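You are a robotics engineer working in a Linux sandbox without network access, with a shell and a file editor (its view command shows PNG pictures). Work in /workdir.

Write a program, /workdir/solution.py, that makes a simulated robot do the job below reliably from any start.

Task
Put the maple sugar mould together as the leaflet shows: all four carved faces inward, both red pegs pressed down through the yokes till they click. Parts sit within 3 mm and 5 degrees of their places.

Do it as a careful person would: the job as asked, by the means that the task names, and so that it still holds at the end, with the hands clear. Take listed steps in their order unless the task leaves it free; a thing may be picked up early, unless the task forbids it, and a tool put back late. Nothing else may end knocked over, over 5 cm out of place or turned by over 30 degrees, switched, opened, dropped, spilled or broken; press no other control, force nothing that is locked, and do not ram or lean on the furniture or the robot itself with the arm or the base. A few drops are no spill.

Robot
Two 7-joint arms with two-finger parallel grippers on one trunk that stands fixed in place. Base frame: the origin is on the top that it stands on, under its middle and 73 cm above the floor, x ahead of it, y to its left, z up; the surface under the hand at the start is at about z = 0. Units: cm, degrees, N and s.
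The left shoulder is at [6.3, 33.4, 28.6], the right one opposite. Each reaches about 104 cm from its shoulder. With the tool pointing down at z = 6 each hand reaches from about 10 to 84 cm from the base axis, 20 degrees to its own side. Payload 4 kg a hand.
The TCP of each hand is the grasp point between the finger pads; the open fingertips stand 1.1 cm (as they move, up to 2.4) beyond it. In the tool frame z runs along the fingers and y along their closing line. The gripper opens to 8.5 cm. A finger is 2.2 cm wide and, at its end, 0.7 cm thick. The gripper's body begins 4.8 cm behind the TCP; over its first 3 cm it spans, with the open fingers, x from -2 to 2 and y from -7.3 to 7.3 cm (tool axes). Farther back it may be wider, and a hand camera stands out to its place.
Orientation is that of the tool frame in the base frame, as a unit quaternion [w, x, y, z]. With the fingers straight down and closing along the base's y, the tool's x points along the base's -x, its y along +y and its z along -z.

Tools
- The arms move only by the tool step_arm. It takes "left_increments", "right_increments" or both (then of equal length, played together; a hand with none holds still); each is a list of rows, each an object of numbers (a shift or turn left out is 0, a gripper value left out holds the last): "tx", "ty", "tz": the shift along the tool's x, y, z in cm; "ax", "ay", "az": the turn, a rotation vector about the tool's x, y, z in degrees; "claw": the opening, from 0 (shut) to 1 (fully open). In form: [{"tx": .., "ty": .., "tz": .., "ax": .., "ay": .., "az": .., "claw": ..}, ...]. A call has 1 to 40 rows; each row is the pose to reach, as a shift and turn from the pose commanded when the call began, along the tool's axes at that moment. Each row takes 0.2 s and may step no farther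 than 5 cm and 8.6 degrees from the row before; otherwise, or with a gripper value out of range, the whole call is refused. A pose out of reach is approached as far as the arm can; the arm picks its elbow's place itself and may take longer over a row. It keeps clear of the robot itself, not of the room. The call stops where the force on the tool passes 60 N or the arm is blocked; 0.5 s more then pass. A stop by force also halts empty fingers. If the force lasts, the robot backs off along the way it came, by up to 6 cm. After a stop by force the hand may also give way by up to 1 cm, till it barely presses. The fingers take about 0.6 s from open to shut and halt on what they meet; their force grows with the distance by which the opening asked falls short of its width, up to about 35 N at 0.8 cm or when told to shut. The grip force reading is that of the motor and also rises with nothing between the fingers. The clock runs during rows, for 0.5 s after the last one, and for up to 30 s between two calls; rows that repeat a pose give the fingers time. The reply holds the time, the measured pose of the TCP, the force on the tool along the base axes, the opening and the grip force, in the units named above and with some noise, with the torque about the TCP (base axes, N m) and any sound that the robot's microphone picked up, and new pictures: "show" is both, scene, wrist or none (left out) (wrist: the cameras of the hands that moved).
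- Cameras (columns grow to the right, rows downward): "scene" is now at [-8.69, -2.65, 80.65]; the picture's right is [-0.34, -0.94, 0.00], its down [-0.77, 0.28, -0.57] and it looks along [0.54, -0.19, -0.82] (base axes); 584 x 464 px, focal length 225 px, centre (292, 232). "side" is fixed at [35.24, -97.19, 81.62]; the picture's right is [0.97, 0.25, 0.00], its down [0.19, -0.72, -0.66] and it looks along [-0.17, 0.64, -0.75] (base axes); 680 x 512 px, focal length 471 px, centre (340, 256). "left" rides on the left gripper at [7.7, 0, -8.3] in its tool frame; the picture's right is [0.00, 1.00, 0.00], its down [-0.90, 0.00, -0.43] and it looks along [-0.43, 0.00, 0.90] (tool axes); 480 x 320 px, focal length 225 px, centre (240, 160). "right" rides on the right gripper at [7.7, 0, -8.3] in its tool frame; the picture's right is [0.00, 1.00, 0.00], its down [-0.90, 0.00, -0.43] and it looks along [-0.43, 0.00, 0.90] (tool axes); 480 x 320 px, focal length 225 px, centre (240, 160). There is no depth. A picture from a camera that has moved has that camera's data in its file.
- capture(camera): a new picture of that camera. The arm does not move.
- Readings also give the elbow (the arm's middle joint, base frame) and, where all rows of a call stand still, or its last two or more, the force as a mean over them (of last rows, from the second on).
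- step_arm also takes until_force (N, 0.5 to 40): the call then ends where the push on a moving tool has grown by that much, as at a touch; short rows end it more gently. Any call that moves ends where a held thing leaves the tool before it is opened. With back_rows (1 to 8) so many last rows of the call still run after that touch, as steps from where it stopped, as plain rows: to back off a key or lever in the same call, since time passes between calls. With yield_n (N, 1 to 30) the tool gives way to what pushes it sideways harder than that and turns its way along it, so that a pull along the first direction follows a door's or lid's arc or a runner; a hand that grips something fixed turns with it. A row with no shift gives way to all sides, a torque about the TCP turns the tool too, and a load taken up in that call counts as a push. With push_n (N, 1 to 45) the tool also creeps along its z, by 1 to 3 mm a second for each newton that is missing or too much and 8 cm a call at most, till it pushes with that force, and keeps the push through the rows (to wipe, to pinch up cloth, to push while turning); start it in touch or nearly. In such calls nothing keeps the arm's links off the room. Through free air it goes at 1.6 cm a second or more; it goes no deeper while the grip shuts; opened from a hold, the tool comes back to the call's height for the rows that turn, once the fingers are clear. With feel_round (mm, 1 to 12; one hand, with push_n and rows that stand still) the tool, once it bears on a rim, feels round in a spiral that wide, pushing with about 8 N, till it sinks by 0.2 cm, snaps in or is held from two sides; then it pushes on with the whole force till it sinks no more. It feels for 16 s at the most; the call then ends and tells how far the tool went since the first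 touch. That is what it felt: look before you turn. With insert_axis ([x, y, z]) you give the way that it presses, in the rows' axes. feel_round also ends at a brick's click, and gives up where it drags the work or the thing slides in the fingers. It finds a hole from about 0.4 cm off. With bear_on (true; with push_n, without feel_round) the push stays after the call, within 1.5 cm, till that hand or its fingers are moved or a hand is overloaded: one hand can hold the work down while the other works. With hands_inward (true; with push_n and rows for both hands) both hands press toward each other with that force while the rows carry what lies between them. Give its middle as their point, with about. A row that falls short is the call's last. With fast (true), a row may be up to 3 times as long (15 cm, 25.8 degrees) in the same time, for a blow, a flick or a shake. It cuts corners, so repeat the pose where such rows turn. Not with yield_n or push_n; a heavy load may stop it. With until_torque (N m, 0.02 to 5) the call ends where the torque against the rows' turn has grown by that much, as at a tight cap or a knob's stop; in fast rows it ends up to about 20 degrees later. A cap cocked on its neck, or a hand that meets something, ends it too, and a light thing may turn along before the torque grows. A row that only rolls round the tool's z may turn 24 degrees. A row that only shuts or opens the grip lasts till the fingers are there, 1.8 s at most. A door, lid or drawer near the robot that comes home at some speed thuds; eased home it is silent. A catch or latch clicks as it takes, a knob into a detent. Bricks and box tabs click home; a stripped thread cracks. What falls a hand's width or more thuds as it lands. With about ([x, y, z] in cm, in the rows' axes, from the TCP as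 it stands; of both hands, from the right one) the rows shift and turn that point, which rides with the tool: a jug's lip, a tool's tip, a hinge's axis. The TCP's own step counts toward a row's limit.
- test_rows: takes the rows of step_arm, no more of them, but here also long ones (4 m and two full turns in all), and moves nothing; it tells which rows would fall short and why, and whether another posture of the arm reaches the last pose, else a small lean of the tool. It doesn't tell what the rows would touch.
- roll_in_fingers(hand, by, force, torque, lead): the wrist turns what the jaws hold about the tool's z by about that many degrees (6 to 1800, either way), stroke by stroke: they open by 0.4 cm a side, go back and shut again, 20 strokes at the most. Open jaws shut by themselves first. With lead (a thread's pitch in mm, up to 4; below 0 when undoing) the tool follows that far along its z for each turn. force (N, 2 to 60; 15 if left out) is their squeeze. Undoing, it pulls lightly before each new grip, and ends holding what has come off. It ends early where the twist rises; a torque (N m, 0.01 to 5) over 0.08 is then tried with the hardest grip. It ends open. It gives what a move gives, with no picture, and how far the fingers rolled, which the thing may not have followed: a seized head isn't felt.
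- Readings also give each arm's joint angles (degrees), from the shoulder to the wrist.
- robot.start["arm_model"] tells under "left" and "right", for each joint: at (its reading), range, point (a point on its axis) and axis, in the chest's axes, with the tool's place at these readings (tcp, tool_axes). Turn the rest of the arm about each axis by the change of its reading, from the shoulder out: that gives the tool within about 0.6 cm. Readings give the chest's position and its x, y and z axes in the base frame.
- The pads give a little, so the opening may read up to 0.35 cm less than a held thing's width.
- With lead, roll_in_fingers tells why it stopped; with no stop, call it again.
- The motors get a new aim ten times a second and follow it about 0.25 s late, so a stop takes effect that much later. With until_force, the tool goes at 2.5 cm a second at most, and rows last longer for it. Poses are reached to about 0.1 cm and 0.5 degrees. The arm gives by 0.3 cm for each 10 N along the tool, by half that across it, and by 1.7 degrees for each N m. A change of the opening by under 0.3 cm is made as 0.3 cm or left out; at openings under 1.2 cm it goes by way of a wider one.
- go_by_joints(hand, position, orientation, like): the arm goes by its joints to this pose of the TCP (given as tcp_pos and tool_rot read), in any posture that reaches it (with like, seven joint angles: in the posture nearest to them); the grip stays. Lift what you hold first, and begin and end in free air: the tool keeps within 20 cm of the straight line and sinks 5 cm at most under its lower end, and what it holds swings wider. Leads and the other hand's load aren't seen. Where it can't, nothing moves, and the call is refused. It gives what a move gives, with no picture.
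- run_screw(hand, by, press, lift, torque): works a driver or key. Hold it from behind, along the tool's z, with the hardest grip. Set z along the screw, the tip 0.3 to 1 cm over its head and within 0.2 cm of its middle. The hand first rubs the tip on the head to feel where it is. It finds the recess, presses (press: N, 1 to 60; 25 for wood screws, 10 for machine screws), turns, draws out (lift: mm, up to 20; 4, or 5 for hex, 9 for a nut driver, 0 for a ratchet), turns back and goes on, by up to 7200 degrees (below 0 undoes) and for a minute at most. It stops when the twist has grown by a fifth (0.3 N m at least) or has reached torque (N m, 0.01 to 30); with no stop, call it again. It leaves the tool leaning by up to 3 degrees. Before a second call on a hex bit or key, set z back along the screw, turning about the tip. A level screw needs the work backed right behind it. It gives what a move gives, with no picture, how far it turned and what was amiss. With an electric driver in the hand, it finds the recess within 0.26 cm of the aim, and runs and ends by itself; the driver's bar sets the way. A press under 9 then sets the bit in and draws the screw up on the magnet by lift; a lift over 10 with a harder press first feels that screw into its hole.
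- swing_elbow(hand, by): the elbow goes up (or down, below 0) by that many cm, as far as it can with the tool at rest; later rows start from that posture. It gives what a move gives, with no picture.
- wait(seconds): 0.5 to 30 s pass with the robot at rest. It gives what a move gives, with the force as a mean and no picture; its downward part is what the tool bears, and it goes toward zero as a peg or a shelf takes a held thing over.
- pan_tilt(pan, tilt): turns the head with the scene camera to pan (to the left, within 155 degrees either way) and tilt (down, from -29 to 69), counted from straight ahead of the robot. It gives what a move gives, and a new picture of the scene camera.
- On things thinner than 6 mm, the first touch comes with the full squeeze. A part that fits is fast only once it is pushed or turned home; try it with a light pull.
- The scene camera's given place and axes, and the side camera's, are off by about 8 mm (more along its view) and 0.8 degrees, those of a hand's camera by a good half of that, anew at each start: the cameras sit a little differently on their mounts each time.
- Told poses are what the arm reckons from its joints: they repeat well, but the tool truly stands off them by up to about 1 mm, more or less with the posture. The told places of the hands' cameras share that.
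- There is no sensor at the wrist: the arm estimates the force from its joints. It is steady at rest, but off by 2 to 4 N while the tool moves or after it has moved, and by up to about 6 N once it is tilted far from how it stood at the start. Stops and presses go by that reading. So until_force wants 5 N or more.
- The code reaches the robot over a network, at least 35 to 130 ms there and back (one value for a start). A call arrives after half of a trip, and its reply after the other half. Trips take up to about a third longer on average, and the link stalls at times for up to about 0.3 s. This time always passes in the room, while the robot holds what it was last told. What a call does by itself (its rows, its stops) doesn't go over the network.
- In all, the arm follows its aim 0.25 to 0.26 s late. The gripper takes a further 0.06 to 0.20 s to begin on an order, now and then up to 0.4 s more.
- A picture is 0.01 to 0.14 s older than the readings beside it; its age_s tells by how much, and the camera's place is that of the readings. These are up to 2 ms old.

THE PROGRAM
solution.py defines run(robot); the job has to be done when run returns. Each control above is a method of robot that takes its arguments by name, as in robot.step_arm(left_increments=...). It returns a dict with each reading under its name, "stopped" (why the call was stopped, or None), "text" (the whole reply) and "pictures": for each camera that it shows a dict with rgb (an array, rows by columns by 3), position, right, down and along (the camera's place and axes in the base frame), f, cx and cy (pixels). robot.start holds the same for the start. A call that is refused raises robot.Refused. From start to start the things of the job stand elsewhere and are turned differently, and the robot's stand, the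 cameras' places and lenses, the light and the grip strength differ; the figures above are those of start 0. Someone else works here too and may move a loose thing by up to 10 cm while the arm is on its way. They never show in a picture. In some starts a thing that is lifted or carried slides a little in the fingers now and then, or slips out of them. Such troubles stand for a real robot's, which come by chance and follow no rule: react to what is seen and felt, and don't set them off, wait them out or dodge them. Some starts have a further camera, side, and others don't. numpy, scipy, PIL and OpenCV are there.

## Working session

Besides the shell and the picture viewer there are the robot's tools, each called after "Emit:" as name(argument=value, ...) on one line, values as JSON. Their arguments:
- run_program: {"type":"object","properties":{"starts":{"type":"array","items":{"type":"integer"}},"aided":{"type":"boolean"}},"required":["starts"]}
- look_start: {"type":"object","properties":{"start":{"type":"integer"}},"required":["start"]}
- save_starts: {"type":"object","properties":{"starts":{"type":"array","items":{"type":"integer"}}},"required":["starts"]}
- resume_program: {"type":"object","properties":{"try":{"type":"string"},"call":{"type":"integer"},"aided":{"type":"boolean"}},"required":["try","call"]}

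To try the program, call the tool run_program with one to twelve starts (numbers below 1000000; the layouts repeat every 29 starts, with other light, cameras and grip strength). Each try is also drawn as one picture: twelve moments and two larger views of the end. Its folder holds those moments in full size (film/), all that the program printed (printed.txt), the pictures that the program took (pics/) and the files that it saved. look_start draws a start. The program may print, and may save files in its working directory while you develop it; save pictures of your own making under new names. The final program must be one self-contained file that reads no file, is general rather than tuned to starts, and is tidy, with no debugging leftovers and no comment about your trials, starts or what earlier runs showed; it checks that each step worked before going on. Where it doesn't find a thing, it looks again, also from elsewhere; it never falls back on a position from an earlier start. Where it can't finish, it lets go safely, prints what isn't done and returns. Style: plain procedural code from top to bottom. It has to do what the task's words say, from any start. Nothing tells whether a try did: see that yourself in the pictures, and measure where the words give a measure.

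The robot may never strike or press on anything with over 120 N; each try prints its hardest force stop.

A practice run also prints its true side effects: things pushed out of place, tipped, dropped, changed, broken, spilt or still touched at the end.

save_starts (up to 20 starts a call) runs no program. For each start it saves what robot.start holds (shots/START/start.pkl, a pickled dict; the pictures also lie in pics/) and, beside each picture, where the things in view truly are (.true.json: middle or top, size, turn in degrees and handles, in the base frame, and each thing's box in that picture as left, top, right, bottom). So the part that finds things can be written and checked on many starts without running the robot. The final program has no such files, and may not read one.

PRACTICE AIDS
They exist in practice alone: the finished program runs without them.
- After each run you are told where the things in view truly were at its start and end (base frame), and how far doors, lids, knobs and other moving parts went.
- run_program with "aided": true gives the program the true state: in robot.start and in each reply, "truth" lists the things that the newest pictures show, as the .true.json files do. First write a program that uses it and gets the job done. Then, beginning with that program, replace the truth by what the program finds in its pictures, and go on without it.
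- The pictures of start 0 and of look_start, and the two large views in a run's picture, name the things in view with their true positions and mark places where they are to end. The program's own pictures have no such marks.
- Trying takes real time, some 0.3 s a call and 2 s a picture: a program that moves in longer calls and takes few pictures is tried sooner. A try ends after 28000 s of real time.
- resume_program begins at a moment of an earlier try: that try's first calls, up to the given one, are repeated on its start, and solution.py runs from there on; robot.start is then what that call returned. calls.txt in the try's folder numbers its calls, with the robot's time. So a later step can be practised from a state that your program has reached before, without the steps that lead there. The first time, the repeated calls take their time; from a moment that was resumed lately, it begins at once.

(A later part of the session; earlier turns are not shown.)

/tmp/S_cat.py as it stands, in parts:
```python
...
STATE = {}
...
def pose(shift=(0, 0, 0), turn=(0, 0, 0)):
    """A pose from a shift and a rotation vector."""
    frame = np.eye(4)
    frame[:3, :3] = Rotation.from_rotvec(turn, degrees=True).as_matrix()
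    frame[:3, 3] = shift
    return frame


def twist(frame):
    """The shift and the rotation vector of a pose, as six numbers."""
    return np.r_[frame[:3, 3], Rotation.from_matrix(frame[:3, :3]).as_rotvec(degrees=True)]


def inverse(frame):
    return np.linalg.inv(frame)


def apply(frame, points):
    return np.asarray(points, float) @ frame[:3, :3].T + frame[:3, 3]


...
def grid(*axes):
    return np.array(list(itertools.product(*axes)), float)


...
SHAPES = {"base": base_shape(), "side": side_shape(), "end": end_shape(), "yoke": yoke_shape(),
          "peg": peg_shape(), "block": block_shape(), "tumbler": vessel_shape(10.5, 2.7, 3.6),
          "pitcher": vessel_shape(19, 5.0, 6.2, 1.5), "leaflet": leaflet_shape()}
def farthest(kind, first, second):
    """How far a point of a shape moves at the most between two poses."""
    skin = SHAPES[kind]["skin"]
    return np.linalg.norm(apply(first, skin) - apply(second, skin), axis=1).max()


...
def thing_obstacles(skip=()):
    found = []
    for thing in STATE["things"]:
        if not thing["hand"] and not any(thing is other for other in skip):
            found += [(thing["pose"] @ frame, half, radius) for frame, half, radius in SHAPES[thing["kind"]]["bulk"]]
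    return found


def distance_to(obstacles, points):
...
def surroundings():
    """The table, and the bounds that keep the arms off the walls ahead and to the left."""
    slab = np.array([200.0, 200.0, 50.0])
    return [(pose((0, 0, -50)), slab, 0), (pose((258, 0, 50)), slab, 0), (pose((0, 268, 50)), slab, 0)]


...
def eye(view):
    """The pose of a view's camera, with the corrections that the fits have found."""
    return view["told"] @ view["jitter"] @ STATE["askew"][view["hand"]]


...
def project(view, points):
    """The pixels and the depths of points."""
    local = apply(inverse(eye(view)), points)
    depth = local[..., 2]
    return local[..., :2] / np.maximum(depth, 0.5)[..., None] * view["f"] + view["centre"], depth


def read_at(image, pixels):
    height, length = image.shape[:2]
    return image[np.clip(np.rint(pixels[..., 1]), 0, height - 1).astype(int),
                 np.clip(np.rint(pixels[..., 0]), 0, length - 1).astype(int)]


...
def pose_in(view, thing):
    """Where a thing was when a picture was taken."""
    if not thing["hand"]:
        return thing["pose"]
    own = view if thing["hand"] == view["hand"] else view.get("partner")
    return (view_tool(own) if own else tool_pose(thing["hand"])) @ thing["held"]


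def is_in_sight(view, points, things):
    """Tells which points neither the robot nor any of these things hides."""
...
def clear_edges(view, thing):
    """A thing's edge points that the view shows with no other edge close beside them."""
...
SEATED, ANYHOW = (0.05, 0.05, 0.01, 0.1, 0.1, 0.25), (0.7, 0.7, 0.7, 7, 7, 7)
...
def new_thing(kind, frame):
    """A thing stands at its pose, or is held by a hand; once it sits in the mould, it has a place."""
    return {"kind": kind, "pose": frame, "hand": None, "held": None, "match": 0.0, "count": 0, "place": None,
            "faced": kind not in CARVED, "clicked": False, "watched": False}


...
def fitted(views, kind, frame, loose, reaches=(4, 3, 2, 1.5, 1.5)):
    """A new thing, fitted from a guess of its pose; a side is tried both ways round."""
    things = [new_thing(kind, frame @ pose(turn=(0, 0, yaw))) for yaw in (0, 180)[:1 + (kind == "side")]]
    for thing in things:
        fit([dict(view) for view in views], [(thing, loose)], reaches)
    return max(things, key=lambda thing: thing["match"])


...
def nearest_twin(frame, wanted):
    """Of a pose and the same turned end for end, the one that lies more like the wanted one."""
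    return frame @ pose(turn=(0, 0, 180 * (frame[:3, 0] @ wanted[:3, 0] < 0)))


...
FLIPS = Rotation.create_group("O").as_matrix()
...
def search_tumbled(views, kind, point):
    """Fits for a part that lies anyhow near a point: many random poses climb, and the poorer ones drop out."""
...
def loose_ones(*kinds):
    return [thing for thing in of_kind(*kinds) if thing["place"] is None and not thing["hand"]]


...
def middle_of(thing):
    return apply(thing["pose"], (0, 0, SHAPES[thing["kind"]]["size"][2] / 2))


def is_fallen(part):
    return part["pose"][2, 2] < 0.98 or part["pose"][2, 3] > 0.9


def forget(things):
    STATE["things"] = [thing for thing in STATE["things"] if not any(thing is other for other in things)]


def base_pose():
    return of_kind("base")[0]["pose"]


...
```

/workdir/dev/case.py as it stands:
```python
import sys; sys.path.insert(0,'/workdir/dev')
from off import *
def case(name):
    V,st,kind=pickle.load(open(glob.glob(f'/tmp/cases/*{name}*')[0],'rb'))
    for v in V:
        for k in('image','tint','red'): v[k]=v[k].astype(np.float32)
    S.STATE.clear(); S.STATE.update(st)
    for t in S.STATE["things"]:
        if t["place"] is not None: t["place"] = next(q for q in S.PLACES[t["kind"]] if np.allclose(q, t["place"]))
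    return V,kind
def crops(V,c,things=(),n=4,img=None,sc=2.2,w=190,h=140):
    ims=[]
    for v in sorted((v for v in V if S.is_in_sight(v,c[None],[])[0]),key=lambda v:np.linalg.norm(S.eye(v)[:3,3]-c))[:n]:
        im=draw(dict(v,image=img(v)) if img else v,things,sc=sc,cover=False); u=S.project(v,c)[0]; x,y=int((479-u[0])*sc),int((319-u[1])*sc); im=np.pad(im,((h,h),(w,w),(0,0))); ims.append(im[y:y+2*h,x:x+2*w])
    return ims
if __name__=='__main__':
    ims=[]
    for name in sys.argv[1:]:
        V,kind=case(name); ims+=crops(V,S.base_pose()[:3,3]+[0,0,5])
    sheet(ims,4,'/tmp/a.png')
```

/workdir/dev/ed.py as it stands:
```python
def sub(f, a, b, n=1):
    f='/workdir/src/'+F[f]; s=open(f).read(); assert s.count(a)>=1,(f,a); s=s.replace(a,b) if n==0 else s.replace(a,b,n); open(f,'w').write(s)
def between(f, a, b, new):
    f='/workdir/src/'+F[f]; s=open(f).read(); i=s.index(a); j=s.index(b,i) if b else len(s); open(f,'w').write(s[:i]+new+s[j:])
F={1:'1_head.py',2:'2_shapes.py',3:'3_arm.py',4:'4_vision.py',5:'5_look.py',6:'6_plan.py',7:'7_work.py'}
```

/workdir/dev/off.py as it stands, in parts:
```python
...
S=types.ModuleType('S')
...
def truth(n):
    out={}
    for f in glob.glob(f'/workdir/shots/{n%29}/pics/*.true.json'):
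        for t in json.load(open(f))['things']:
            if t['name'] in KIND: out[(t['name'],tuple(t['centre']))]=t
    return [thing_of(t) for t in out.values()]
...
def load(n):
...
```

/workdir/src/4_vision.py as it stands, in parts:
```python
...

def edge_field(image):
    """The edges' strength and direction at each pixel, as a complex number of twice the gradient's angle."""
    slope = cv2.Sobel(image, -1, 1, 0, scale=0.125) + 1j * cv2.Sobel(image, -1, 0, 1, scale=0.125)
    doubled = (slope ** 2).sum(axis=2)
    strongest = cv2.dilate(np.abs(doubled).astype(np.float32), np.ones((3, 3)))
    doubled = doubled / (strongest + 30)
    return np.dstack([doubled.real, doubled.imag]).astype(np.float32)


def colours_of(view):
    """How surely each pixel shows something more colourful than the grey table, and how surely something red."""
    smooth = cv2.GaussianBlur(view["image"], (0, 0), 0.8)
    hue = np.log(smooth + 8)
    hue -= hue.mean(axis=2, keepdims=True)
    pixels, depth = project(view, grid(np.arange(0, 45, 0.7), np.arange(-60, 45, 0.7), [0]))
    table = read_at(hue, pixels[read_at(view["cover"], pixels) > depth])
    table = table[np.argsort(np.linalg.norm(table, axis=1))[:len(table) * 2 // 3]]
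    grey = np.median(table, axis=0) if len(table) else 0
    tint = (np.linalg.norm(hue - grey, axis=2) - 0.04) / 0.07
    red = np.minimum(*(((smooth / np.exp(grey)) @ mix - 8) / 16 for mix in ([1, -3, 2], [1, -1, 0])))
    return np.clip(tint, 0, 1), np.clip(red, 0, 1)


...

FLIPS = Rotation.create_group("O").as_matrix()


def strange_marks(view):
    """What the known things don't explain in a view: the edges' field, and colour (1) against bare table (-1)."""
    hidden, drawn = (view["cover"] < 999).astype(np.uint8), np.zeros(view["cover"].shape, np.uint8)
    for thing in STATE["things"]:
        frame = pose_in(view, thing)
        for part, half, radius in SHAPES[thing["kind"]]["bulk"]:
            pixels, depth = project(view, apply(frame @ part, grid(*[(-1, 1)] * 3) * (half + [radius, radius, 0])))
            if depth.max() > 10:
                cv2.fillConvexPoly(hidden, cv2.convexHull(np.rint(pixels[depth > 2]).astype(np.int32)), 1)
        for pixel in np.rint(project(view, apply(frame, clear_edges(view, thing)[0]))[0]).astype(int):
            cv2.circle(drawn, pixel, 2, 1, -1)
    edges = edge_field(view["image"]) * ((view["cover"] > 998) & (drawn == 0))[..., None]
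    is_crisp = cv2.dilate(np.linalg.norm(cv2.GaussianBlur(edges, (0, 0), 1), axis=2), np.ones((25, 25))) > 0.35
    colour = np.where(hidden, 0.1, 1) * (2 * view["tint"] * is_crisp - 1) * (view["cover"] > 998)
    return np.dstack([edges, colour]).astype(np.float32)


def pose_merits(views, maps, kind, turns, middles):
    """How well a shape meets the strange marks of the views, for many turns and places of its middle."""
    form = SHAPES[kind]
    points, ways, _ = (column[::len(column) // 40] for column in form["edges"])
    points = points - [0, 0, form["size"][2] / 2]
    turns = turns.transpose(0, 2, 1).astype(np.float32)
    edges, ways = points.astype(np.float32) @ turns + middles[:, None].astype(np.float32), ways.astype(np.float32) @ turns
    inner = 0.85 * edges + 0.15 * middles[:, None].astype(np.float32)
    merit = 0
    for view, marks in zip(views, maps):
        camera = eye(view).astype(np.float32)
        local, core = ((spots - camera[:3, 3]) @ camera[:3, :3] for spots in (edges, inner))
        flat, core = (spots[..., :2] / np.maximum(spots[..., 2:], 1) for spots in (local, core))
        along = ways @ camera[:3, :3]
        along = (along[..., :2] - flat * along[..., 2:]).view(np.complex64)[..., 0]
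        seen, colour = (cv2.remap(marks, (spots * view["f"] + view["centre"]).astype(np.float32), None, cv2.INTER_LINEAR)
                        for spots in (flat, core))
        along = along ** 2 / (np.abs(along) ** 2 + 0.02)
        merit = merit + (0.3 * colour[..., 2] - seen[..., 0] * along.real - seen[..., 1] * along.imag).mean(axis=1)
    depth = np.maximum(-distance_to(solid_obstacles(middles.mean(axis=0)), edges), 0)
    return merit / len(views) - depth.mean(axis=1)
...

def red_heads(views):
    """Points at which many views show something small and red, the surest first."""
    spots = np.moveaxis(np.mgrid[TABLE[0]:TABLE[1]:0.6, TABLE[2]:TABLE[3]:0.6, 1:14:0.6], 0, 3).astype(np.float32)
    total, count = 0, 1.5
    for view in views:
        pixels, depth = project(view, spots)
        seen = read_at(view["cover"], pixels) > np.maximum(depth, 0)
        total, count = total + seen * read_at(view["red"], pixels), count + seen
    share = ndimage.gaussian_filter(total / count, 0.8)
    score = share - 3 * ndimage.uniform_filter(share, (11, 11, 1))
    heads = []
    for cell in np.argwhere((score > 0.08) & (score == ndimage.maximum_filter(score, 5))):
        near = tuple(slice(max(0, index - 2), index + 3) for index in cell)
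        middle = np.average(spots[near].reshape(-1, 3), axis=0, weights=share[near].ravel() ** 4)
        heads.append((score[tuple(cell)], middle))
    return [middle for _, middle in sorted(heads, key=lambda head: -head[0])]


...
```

View /tmp/a.png

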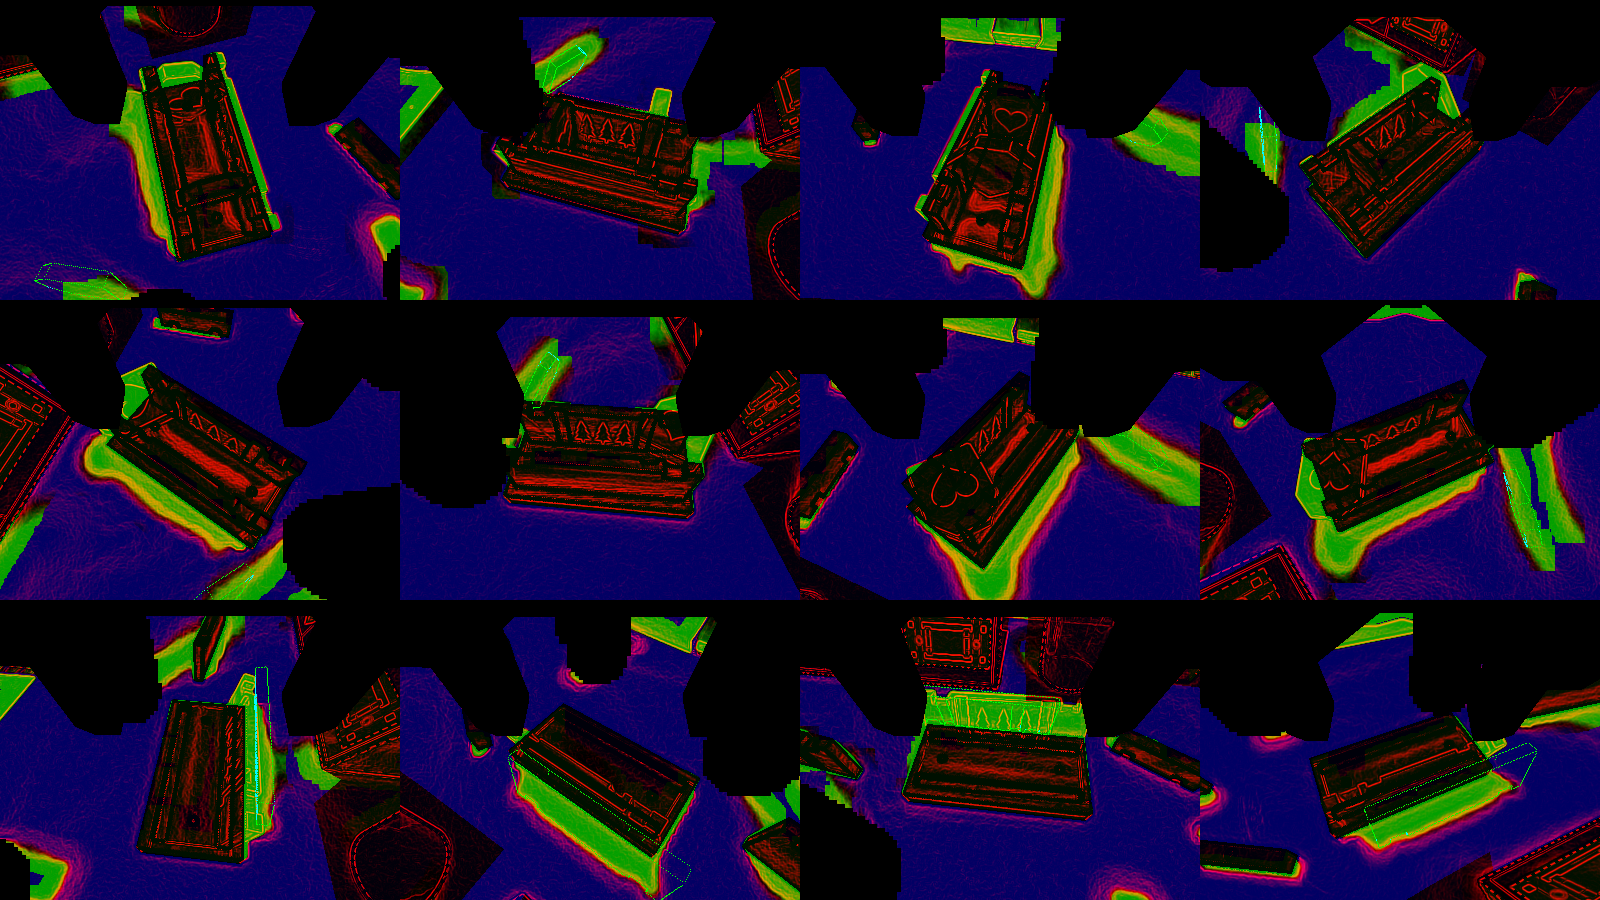

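```bash
cd /workdir && cat > /tmp/t.py <<'EOF'
import sys; sys.path.insert(0,'/workdir/dev')
from case import *
T=pickle.load(open('/tmp/cases/truth.p','rb'))
V,kind=case('20_131'); b=max([S.fitted(V,kind,S.base_pose()@S.pose((x,s*3.4,2.0),(0,0,180*(s<0)))@S.pose(turn=(a,0,0)),S.ANYHOW,(6,5,4,3,2,1.5)) for x in (0,0.7,-.7) for s in (1,-1) for a in(-15,-8,8,15)],key=lambda t:t['match'])
print(b['match'],S.twist(S.inverse(S.base_pose())@b['pose'])); T['20_131']=b['pose']
for f in sorted(glob.glob('/tmp/cases/0*.pkl')):
    name=os.path.basename(f)[9:-4]; name=name[:name.rindex('_')]
    V,kind=case('t'+name+'_')
    F=[t for t in S.loose_ones(kind) if S.is_fallen(t)]
    if F and len(V)>10 and name not in T: T[name]=F[0]['pose']
print(list(T)); pickle.dump(T,open('/tmp/cases/truth.p','wb'))
EOF
OMP_NUM_THREADS=1 python3 /tmp/t.py
cat > dev/evalt.py <<'EOF'
# evalt.py part of : tumbled search over the saved cases (variant code in /tmp/var.py)
import sys; sys.path.insert(0,'/workdir/dev')
from case import *
if os.environ.get('VAR'): exec(open(os.environ['VAR']).read(),S.__dict__)
T=pickle.load(open('/tmp/cases/truth.p','rb')); part,of=int(sys.argv[1]),int(sys.argv[2])
for name in list(T)[part::of][:int(os.environ.get('N',99))]:
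    V,kind=case('t'+name+'_'); S.forget([t for t in S.loose_ones(kind) if S.is_fallen(t)])
    ref=S.new_thing(kind,T[name]); mid=S.middle_of(ref); pm=S.pose_merits; log=[]
    def spy(views,maps,k,turns,middles,last=[None]):
        r=pm(views,maps,k,turns,middles)
        if last[0] is not maps:
            last[0]=maps; log.append(f"{pm(views,maps,k,T[name][None,:3,:3],mid[None])[0]:.2f}/{r.max():.2f}")
        return r
    S.pose_merits=spy; t0=time.time(); pt=S.STATE['spots'][-1]; R=S.search_tumbled(V,kind,pt); S.pose_merits=pm
    b=max(R,key=lambda t:t['match']) if R else dict(ref,match=0,pose=np.eye(4))
    ok=np.linalg.norm(S.middle_of(b)-mid)<.5 and b['match']>.6
    print(name.ljust(8),kind,'OK  ' if ok else 'MISS',' '.join(log),[round(float(t['match']),2) for t in R],f'{time.time()-t0:.0f}s d{np.linalg.norm((mid-pt)[:2]):.0f}',flush=True)
EOF
cat > /tmp/var.py <<'EOF'
def crisp_edges(image):
    slope = cv2.Sobel(image, -1, 1, 0, scale=0.125) + 1j * cv2.Sobel(image, -1, 0, 1, scale=0.125)
    doubled = (slope ** 2).sum(axis=2)
    size = np.sqrt(np.abs(doubled)).astype(np.float32)
    ridge = np.maximum(size - 1.2 * cv2.GaussianBlur(size, (0, 0), 2.5), 0)
    field = doubled / (size ** 2 + 1e-6) * ridge / (cv2.dilate(ridge, np.ones((3, 3))) + 2)
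    return np.dstack([field.real, field.imag]).astype(np.float32)

def strange_marks(view):
    hidden, drawn = (view["cover"] < 999).astype(np.uint8), np.zeros(view["cover"].shape, np.uint8)
    for thing in STATE["things"]:
        frame = pose_in(view, thing)
        for part, half, radius in SHAPES[thing["kind"]]["bulk"]:
            pixels, depth = project(view, apply(frame @ part, grid(*[(-1, 1)] * 3) * (half + [radius, radius, 0])))
            if depth.max() > 10:
                cv2.fillConvexPoly(hidden, cv2.convexHull(np.rint(pixels[depth > 2]).astype(np.int32)), 1)
        for pixel in np.rint(project(view, apply(frame, clear_edges(view, thing)[0]))[0]).astype(int):
            cv2.circle(drawn, pixel, 2, 1, -1)
    edges = crisp_edges(view["image"]) * ((view["cover"] > 998) & (drawn == 0))[..., None]
    colour = np.where(hidden, 0.1, 1.1 * view["tint"] - 1) * (view["cover"] > 998)
    return np.dstack([edges, colour]).astype(np.float32)
EOF
cat > dev/ev2.sh <<'EOF'
#!/bin/bash
cd /workdir; export OMP_NUM_THREADS=1; python3 dev/evalt.py 0 2 > /tmp/e0.txt 2>&1 & python3 dev/evalt.py 1 2 > /tmp/e1.txt 2>&1; wait; cat /tmp/e0.txt /tmp/e1.txt
EOF
chmod +x dev/ev2.sh; VAR=/tmp/var.py dev/ev2.sh
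```

```text
0.5970042602889902 [-0.953  3.373  2.309 -9.852 -0.127 -0.798]
['20_131', '28_132', '21_232', '23_507', '26_277', '14_177', '14_341', '16_689', '17_274', '17_486', '18_334', '11_229', '11_428', '19_191', '19_384', '19_696', '20_1045', '22_205', '3_157']
20_131   side MISS 0.12/0.08 0.11/0.12 0.11/0.12 0.10/0.11 0.09/0.12 [0.93, 0.67, 0.93, 0.43, 0.37] 6s d1
21_232   end MISS 0.11/0.10 0.11/0.15 0.11/0.15 0.10/0.12 0.09/0.10 [0.32, 0.31, 0.33, 0.35, 0.33] 5s d8
26_277   end OK   0.19/0.08 0.19/0.14 0.18/0.16 0.16/0.14 0.13/0.12 [0.94, 0.94, 0.94, 0.85, 0.56] 4s d5
14_341   end OK   0.33/0.15 0.34/0.32 0.32/0.30 0.27/0.26 0.22/0.21 [0.95, 0.95, 0.59, 0.96, 0.61] 5s d8
17_274   end OK   0.17/0.09 0.16/0.15 0.16/0.16 0.16/0.16 0.14/0.14 [0.87, 0.87, 0.87, 0.85] 5s d9
18_334   yoke OK   0.17/0.14 0.18/0.16 0.17/0.17 0.16/0.15 0.14/0.13 [0.96, 0.96, 0.96, 0.96, 0.93] 5s d1
11_428   yoke OK   0.07/0.05 0.07/0.06 0.08/0.08 0.08/0.07 0.08/0.07 [0.89, 0.35, 0.62, 0.3, 0.51] 5s d5
19_384   side OK   0.16/0.07 0.16/0.09 0.15/0.13 0.13/0.12 0.12/0.11 [0.88, 0.88, 0.58, 0.88, 0.67] 6s d15
20_1045  yoke OK   0.05/0.11 0.05/0.13 0.06/0.13 0.05/0.14 0.04/0.11 [0.92, 0.93, 0.79, 0.66, 0.56] 3s d8
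3_157    side MISS -0.01/0.08 -0.01/0.10 -0.01/0.10 -0.01/0.09 -0.02/0.08 [0.39, 0.39, 0.36, 0.45, 0.37] 6s d0
28_132   side OK   0.08/0.06 0.07/0.08 0.06/0.09 0.06/0.08 0.05/0.07 [0.91, 0.38, 0.57, 0.64, 0.4] 6s d3
23_507   yoke OK   0.09/0.09 0.10/0.11 0.11/0.09 0.11/0.08 0.10/0.06 [0.9, 0.41, 0.33, 0.37, 0.31] 6s d6
14_177   side OK   0.20/0.10 0.20/0.12 0.18/0.17 0.16/0.16 0.13/0.12 [0.51, 0.5, 0.76, 0.54, 0.76] 5s d4
16_689   yoke OK   0.15/0.08 0.15/0.15 0.14/0.14 0.13/0.12 0.11/0.10 [0.91, 0.91, 0.75, 0.76, 0.41] 4s d15
17_486   yoke OK   0.14/0.06 0.14/0.11 0.14/0.11 0.14/0.10 0.13/0.12 [0.82, 0.64, 0.4, 0.27, 0.34] 6s d6
11_229   end OK   0.21/0.10 0.22/0.15 0.23/0.19 0.23/0.21 0.20/0.19 [0.86, 0.88, 0.86, 0.54, 0.81] 4s d7
19_191   side MISS 0.23/0.03 0.23/0.14 0.23/0.15 0.21/0.16 0.18/0.12 [0.62, 0.4, 0.59, 0.3, 0.48] 5s d5
19_696   yoke OK   0.08/0.04 0.09/0.07 0.09/0.07 0.09/0.06 0.07/0.07 [0.76, 0.77, 0.51, 0.34, 0.37] 5s d6
22_205   end OK   0.27/0.10 0.27/0.24 0.26/0.24 0.22/0.22 0.17/0.17 [0.92, 0.93, 0.71, 0.91, 0.58] 5s d11
```

```bash
cd /workdir/dev && python3 - <<'EOF'
from ed import *
between(4,'FLIPS = Rotation','def red_heads','''FLIPS = Rotation.create_group("O").as_matrix()


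def crisp_edges(image):
    """Like edge_field, but without the soft borders of shadows."""
    doubled = doubled_slopes(image)
    size = np.sqrt(np.abs(doubled)).astype(np.float32)
    ridge = np.maximum(size - 1.2 * cv2.GaussianBlur(size, (0, 0), 2.5), 0)
    doubled = doubled / (size ** 2 + 1e-6) * ridge / (cv2.dilate(ridge, np.ones((3, 3))) + 2)
    return np.dstack([doubled.real, doubled.imag])


def strange_marks(view):
    """The edges in a view that the known things don't explain, and how surely each pixel shows the bare table."""
    hidden, drawn = np.zeros((2, *view["cover"].shape), np.uint8)
    for thing in STATE["things"]:
        frame = pose_in(view, thing)
        for part, half, radius in SHAPES[thing["kind"]]["bulk"]:
            pixels, depth = project(view, apply(frame @ part, grid(*[(-1, 1)] * 3) * (half + [radius, radius, 0])))
            if depth.max() > 10:
                cv2.fillConvexPoly(hidden, cv2.convexHull(np.rint(pixels[depth > 2]).astype(np.int32)), 1)
        for pixel in np.rint(project(view, apply(frame, clear_edges(view, thing)[0]))[0]).astype(int):
            cv2.circle(drawn, pixel, 2, 1, -1)
    marks = np.dstack([crisp_edges(view["image"]) * (drawn == 0)[..., None], np.where(hidden, 0, 1 - view["tint"]) - 0.1])
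    return (marks * (view["cover"] > 998)[..., None]).astype(np.float32)


def pose_merits(views, maps, kind, turns, middles, supports):
    """How well a shape meets the strange marks of the views and rests on something, for many turns and places."""
    form = SHAPES[kind]
    points, ways, _ = (column[::len(column) // 40].astype(np.float32) for column in form["edges"])
    turns, middles = turns.transpose(0, 2, 1).astype(np.float32), middles[:, None].astype(np.float32)
    edges, ways = (points - np.float32([0, 0, form["size"][2] / 2])) @ turns + middles, ways @ turns
    inner = 0.85 * edges + 0.15 * middles
    merit = 0
    for view, marks in zip(views, maps):
        camera = eye(view).astype(np.float32)
        local, core = ((spots - camera[:3, 3]) @ camera[:3, :3] for spots in (edges, inner))
        flat, core = (spots[..., :2] / np.maximum(spots[..., 2:], 1) for spots in (local, core))
        along = ways @ camera[:3, :3]
        along = (along[..., :2] - flat * along[..., 2:]).view(np.complex64)[..., 0]
        seen, bare = (cv2.remap(marks, (spots * view["f"] + view["centre"]).astype(np.float32), None, cv2.INTER_LINEAR)
                      for spots in (flat, core))
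        along = along ** 2 / (np.abs(along) ** 2 + 0.02)
        merit = merit - (0.3 * bare[..., 2] + seen[..., 0] * along.real + seen[..., 1] * along.imag).mean(axis=1)
    room = distance_to(supports, edges)
    return merit / len(views) - np.maximum(-room - 0.7, 0).mean(axis=1) - 0.03 * np.maximum(room.min(axis=1) - 0.4, 0)


def search_tumbled(views, kind, point):
    """Fits for a part that lies anyhow near a point: many random poses climb, and the poorer ones drop out."""
    views = sorted((view for view in views if is_in_sight(view, point[None], [])[0]),
                   key=lambda view: np.linalg.norm(eye(view)[:3, 3] - point))[:12]
    marks, size = [strange_marks(view) for view in views], SHAPES[kind]["size"]
    supports = [each for each in thing_obstacles() if distance_to([each], point) < 25] + surroundings()[:1]
    spots = point * [1, 1, 0] + grid(np.arange(-17, 17, 0.7), np.arange(-17, 17, 0.7), np.arange(0.7, 13, 0.7))
    bare = sum(read_at(each[..., 2], project(view, spots)[0]) for view, each in zip(views, marks)) / max(len(views), 1)
    room = distance_to(supports, spots)
    weights = np.maximum(0.02 - bare, 0) * (room > 0.3) * np.exp(-room / 3)
    if len(views) < 3 or not weights.any():
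        return []
    random = np.random.default_rng(len(STATE["spots"]))
    middles, turns = random.choice(spots, 12000, p=weights / weights.sum()), Rotation.random(12000, random).as_matrix()
    for blur, count in ((0.8, 4000), (0.6, 1500), (0.4, 600), (0.25, 250), (0.15, 100)):
        sigmas = [blur * view["f"] / np.linalg.norm(eye(view)[:3, 3] - point) for view in views]
        maps = [cv2.GaussianBlur(each, (0, 0), sigma) * np.float32([sigma, sigma, 1])
                for each, sigma in zip(marks, sigmas)]
        merits = pose_merits(views, maps, kind, turns, middles, supports)
        kept = np.argsort(-merits)[:count]
        turns, middles, merits = turns[kept], middles[kept], merits[kept]
        for _ in range(30):
            steps = random.normal(size=(count, 6)) * (random.random((count, 6)) < 0.5) * blur
            steps[:, :3] *= np.where(random.random((count, 1)) < 0.2, 1.5 / blur, 1)
            new_turns = turns @ Rotation.from_rotvec(steps[:, 3:] * 1.6 / size.max()).as_matrix()
            new_middles = middles + (turns @ steps[:, :3, None])[..., 0]
            flipped = random.random(count) < 0.2
            new_turns[flipped] = new_turns[flipped] @ random.choice(FLIPS, flipped.sum())
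            tried = pose_merits(views, maps, kind, new_turns, new_middles, supports)
            better = tried > merits
            turns[better], middles[better], merits[better] = new_turns[better], new_middles[better], tried[better]
    frames = []
    for index in np.argsort(-merits):
        frame = pose(middles[index], Rotation.from_matrix(turns[index]).as_rotvec(degrees=True))
        frame = frame @ pose((0, 0, -size[2] / 2))
        if all(farthest(kind, nearest_twin(frame, other), other) > 0.8 for other in frames):
            frames.append(frame)
    return [fitted(views, kind, frame, ANYHOW, (6, 5, 4, 3, 2, 1.5)) for frame in frames[:8]]


''')
between(4,'def edge_field(image):','def colours_of','''def doubled_slopes(image):
    """The edges' strength and direction at each pixel, as a complex number of twice the gradient's angle."""
    slope = cv2.Sobel(image, -1, 1, 0, scale=0.125) + 1j * cv2.Sobel(image, -1, 0, 1, scale=0.125)
    return (slope ** 2).sum(axis=2)


def edge_field(image):
    """The doubled slopes as two layers, scaled so that each distinct edge counts about alike."""
    doubled = doubled_slopes(image)
    doubled = doubled / (cv2.dilate(np.abs(doubled).astype(np.float32), np.ones((3, 3))) + 30)
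    return np.dstack([doubled.real, doubled.imag]).astype(np.float32)


''')
EOF
cd ..; sed -i 's/def spy(views,maps,k,turns,middles,last=\[None\]):/def spy(views,maps,k,turns,middles,sup,last=[None]):/; s/r=pm(views,maps,k,turns,middles)/r=pm(views,maps,k,turns,middles,sup)/; s/mid\[None\])\[0\]/mid[None],sup)[0]/; s/<.5 and b\[.match.\]>.6/<1.5 and b["match"]>.7/' dev/evalt.py; dev/ev2.sh
```

```text
20_131   side OK   0.12/0.08 0.12/0.12 0.11/0.13 0.10/0.13 0.09/0.12 [0.93, 0.81, 0.55, 0.62, 0.6, 0.61, 0.39, 0.52] 16s d1
21_232   end MISS 0.14/0.15 0.14/0.18 0.14/0.17 0.14/0.15 0.12/0.12 [0.5, 0.46, 0.65, 0.56, 0.51, 0.3, 0.63, 0.51] 15s d8
26_277   end OK   0.20/0.12 0.19/0.18 0.18/0.17 0.16/0.15 0.14/0.13 [0.94, 0.94, 0.94, 0.56, 0.93, 0.83, 0.55, 0.93] 13s d5
14_341   end OK   0.34/0.22 0.34/0.31 0.32/0.31 0.28/0.27 0.22/0.22 [0.95, 0.95, 0.95, 0.89, 0.74] 14s d8
17_274   end OK   0.18/0.11 0.17/0.16 0.17/0.15 0.17/0.17 0.15/0.15 [0.88, 0.88, 0.84, 0.88, 0.59, 0.56, 0.5, 0.84] 18s d9
18_334   yoke OK   0.18/0.12 0.19/0.18 0.18/0.18 0.17/0.17 0.15/0.15 [0.96, 0.96, 0.96, 0.96, 0.65, 0.96, 0.67, 0.92] 20s d1
11_428   yoke OK   0.10/0.09 0.10/0.11 0.10/0.11 0.10/0.10 0.10/0.10 [0.89, 0.67, 0.51, 0.53, 0.55, 0.89, 0.35, 0.34] 17s d5
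19_384   side OK   0.16/0.09 0.16/0.13 0.15/0.13 0.14/0.12 0.12/0.10 [0.7, 0.88, 0.7, 0.45, 0.82, 0.88, 0.88, 0.44] 19s d15
20_1045  yoke OK   0.15/0.11 0.15/0.16 0.15/0.16 0.15/0.16 0.13/0.14 [0.93, 0.93, 0.92, 0.66, 0.93, 0.92, 0.93, 0.83] 13s d8
3_157    side OK   0.11/0.09 0.11/0.12 0.10/0.11 0.10/0.10 0.09/0.08 [0.68, 0.4, 0.4, 0.91, 0.37, 0.4, 0.4, 0.54] 18s d0
28_132   side OK   0.14/0.10 0.13/0.11 0.13/0.12 0.12/0.12 0.11/0.10 [0.88, 0.91, 0.79, 0.8, 0.67, 0.91, 0.63, 0.46] 19s d3
23_507   yoke OK   0.10/0.09 0.11/0.13 0.12/0.11 0.11/0.10 0.10/0.10 [0.9, 0.64, 0.51, 0.61, 0.42, 0.8, 0.47, 0.44] 18s d6
14_177   side OK   0.21/0.14 0.21/0.21 0.20/0.20 0.17/0.19 0.15/0.17 [0.89, 0.76, 0.76, 0.89, 0.89, 0.76, 0.89, 0.76] 13s d4
16_689   yoke OK   0.17/0.14 0.17/0.17 0.16/0.16 0.15/0.15 0.13/0.12 [0.91, 0.91, 0.79, 0.91, 0.91, 0.9, 0.65, 0.88] 14s d15
17_486   yoke OK   0.16/0.15 0.16/0.18 0.16/0.19 0.16/0.17 0.15/0.13 [0.82, 0.65, 0.73, 0.77, 0.38, 0.71, 0.37, 0.41] 17s d6
11_229   end OK   0.22/0.17 0.22/0.20 0.24/0.20 0.23/0.22 0.20/0.19 [0.87, 0.88, 0.86, 0.54, 0.53, 0.82, 0.55, 0.57] 12s d7
19_191   side OK   0.23/0.13 0.24/0.18 0.23/0.21 0.21/0.20 0.18/0.17 [0.91, 0.91, 0.76, 0.52, 0.65, 0.9, 0.59, 0.76] 18s d5
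19_696   yoke OK   0.11/0.10 0.11/0.10 0.11/0.09 0.11/0.09 0.10/0.09 [0.77, 0.53, 0.6, 0.5, 0.59, 0.54, 0.32, 0.75] 19s d6
22_205   end OK   0.28/0.18 0.29/0.28 0.27/0.26 0.24/0.24 0.19/0.19 [0.93, 0.93, 0.93, 0.77, 0.62, 0.72] 18s d11
```

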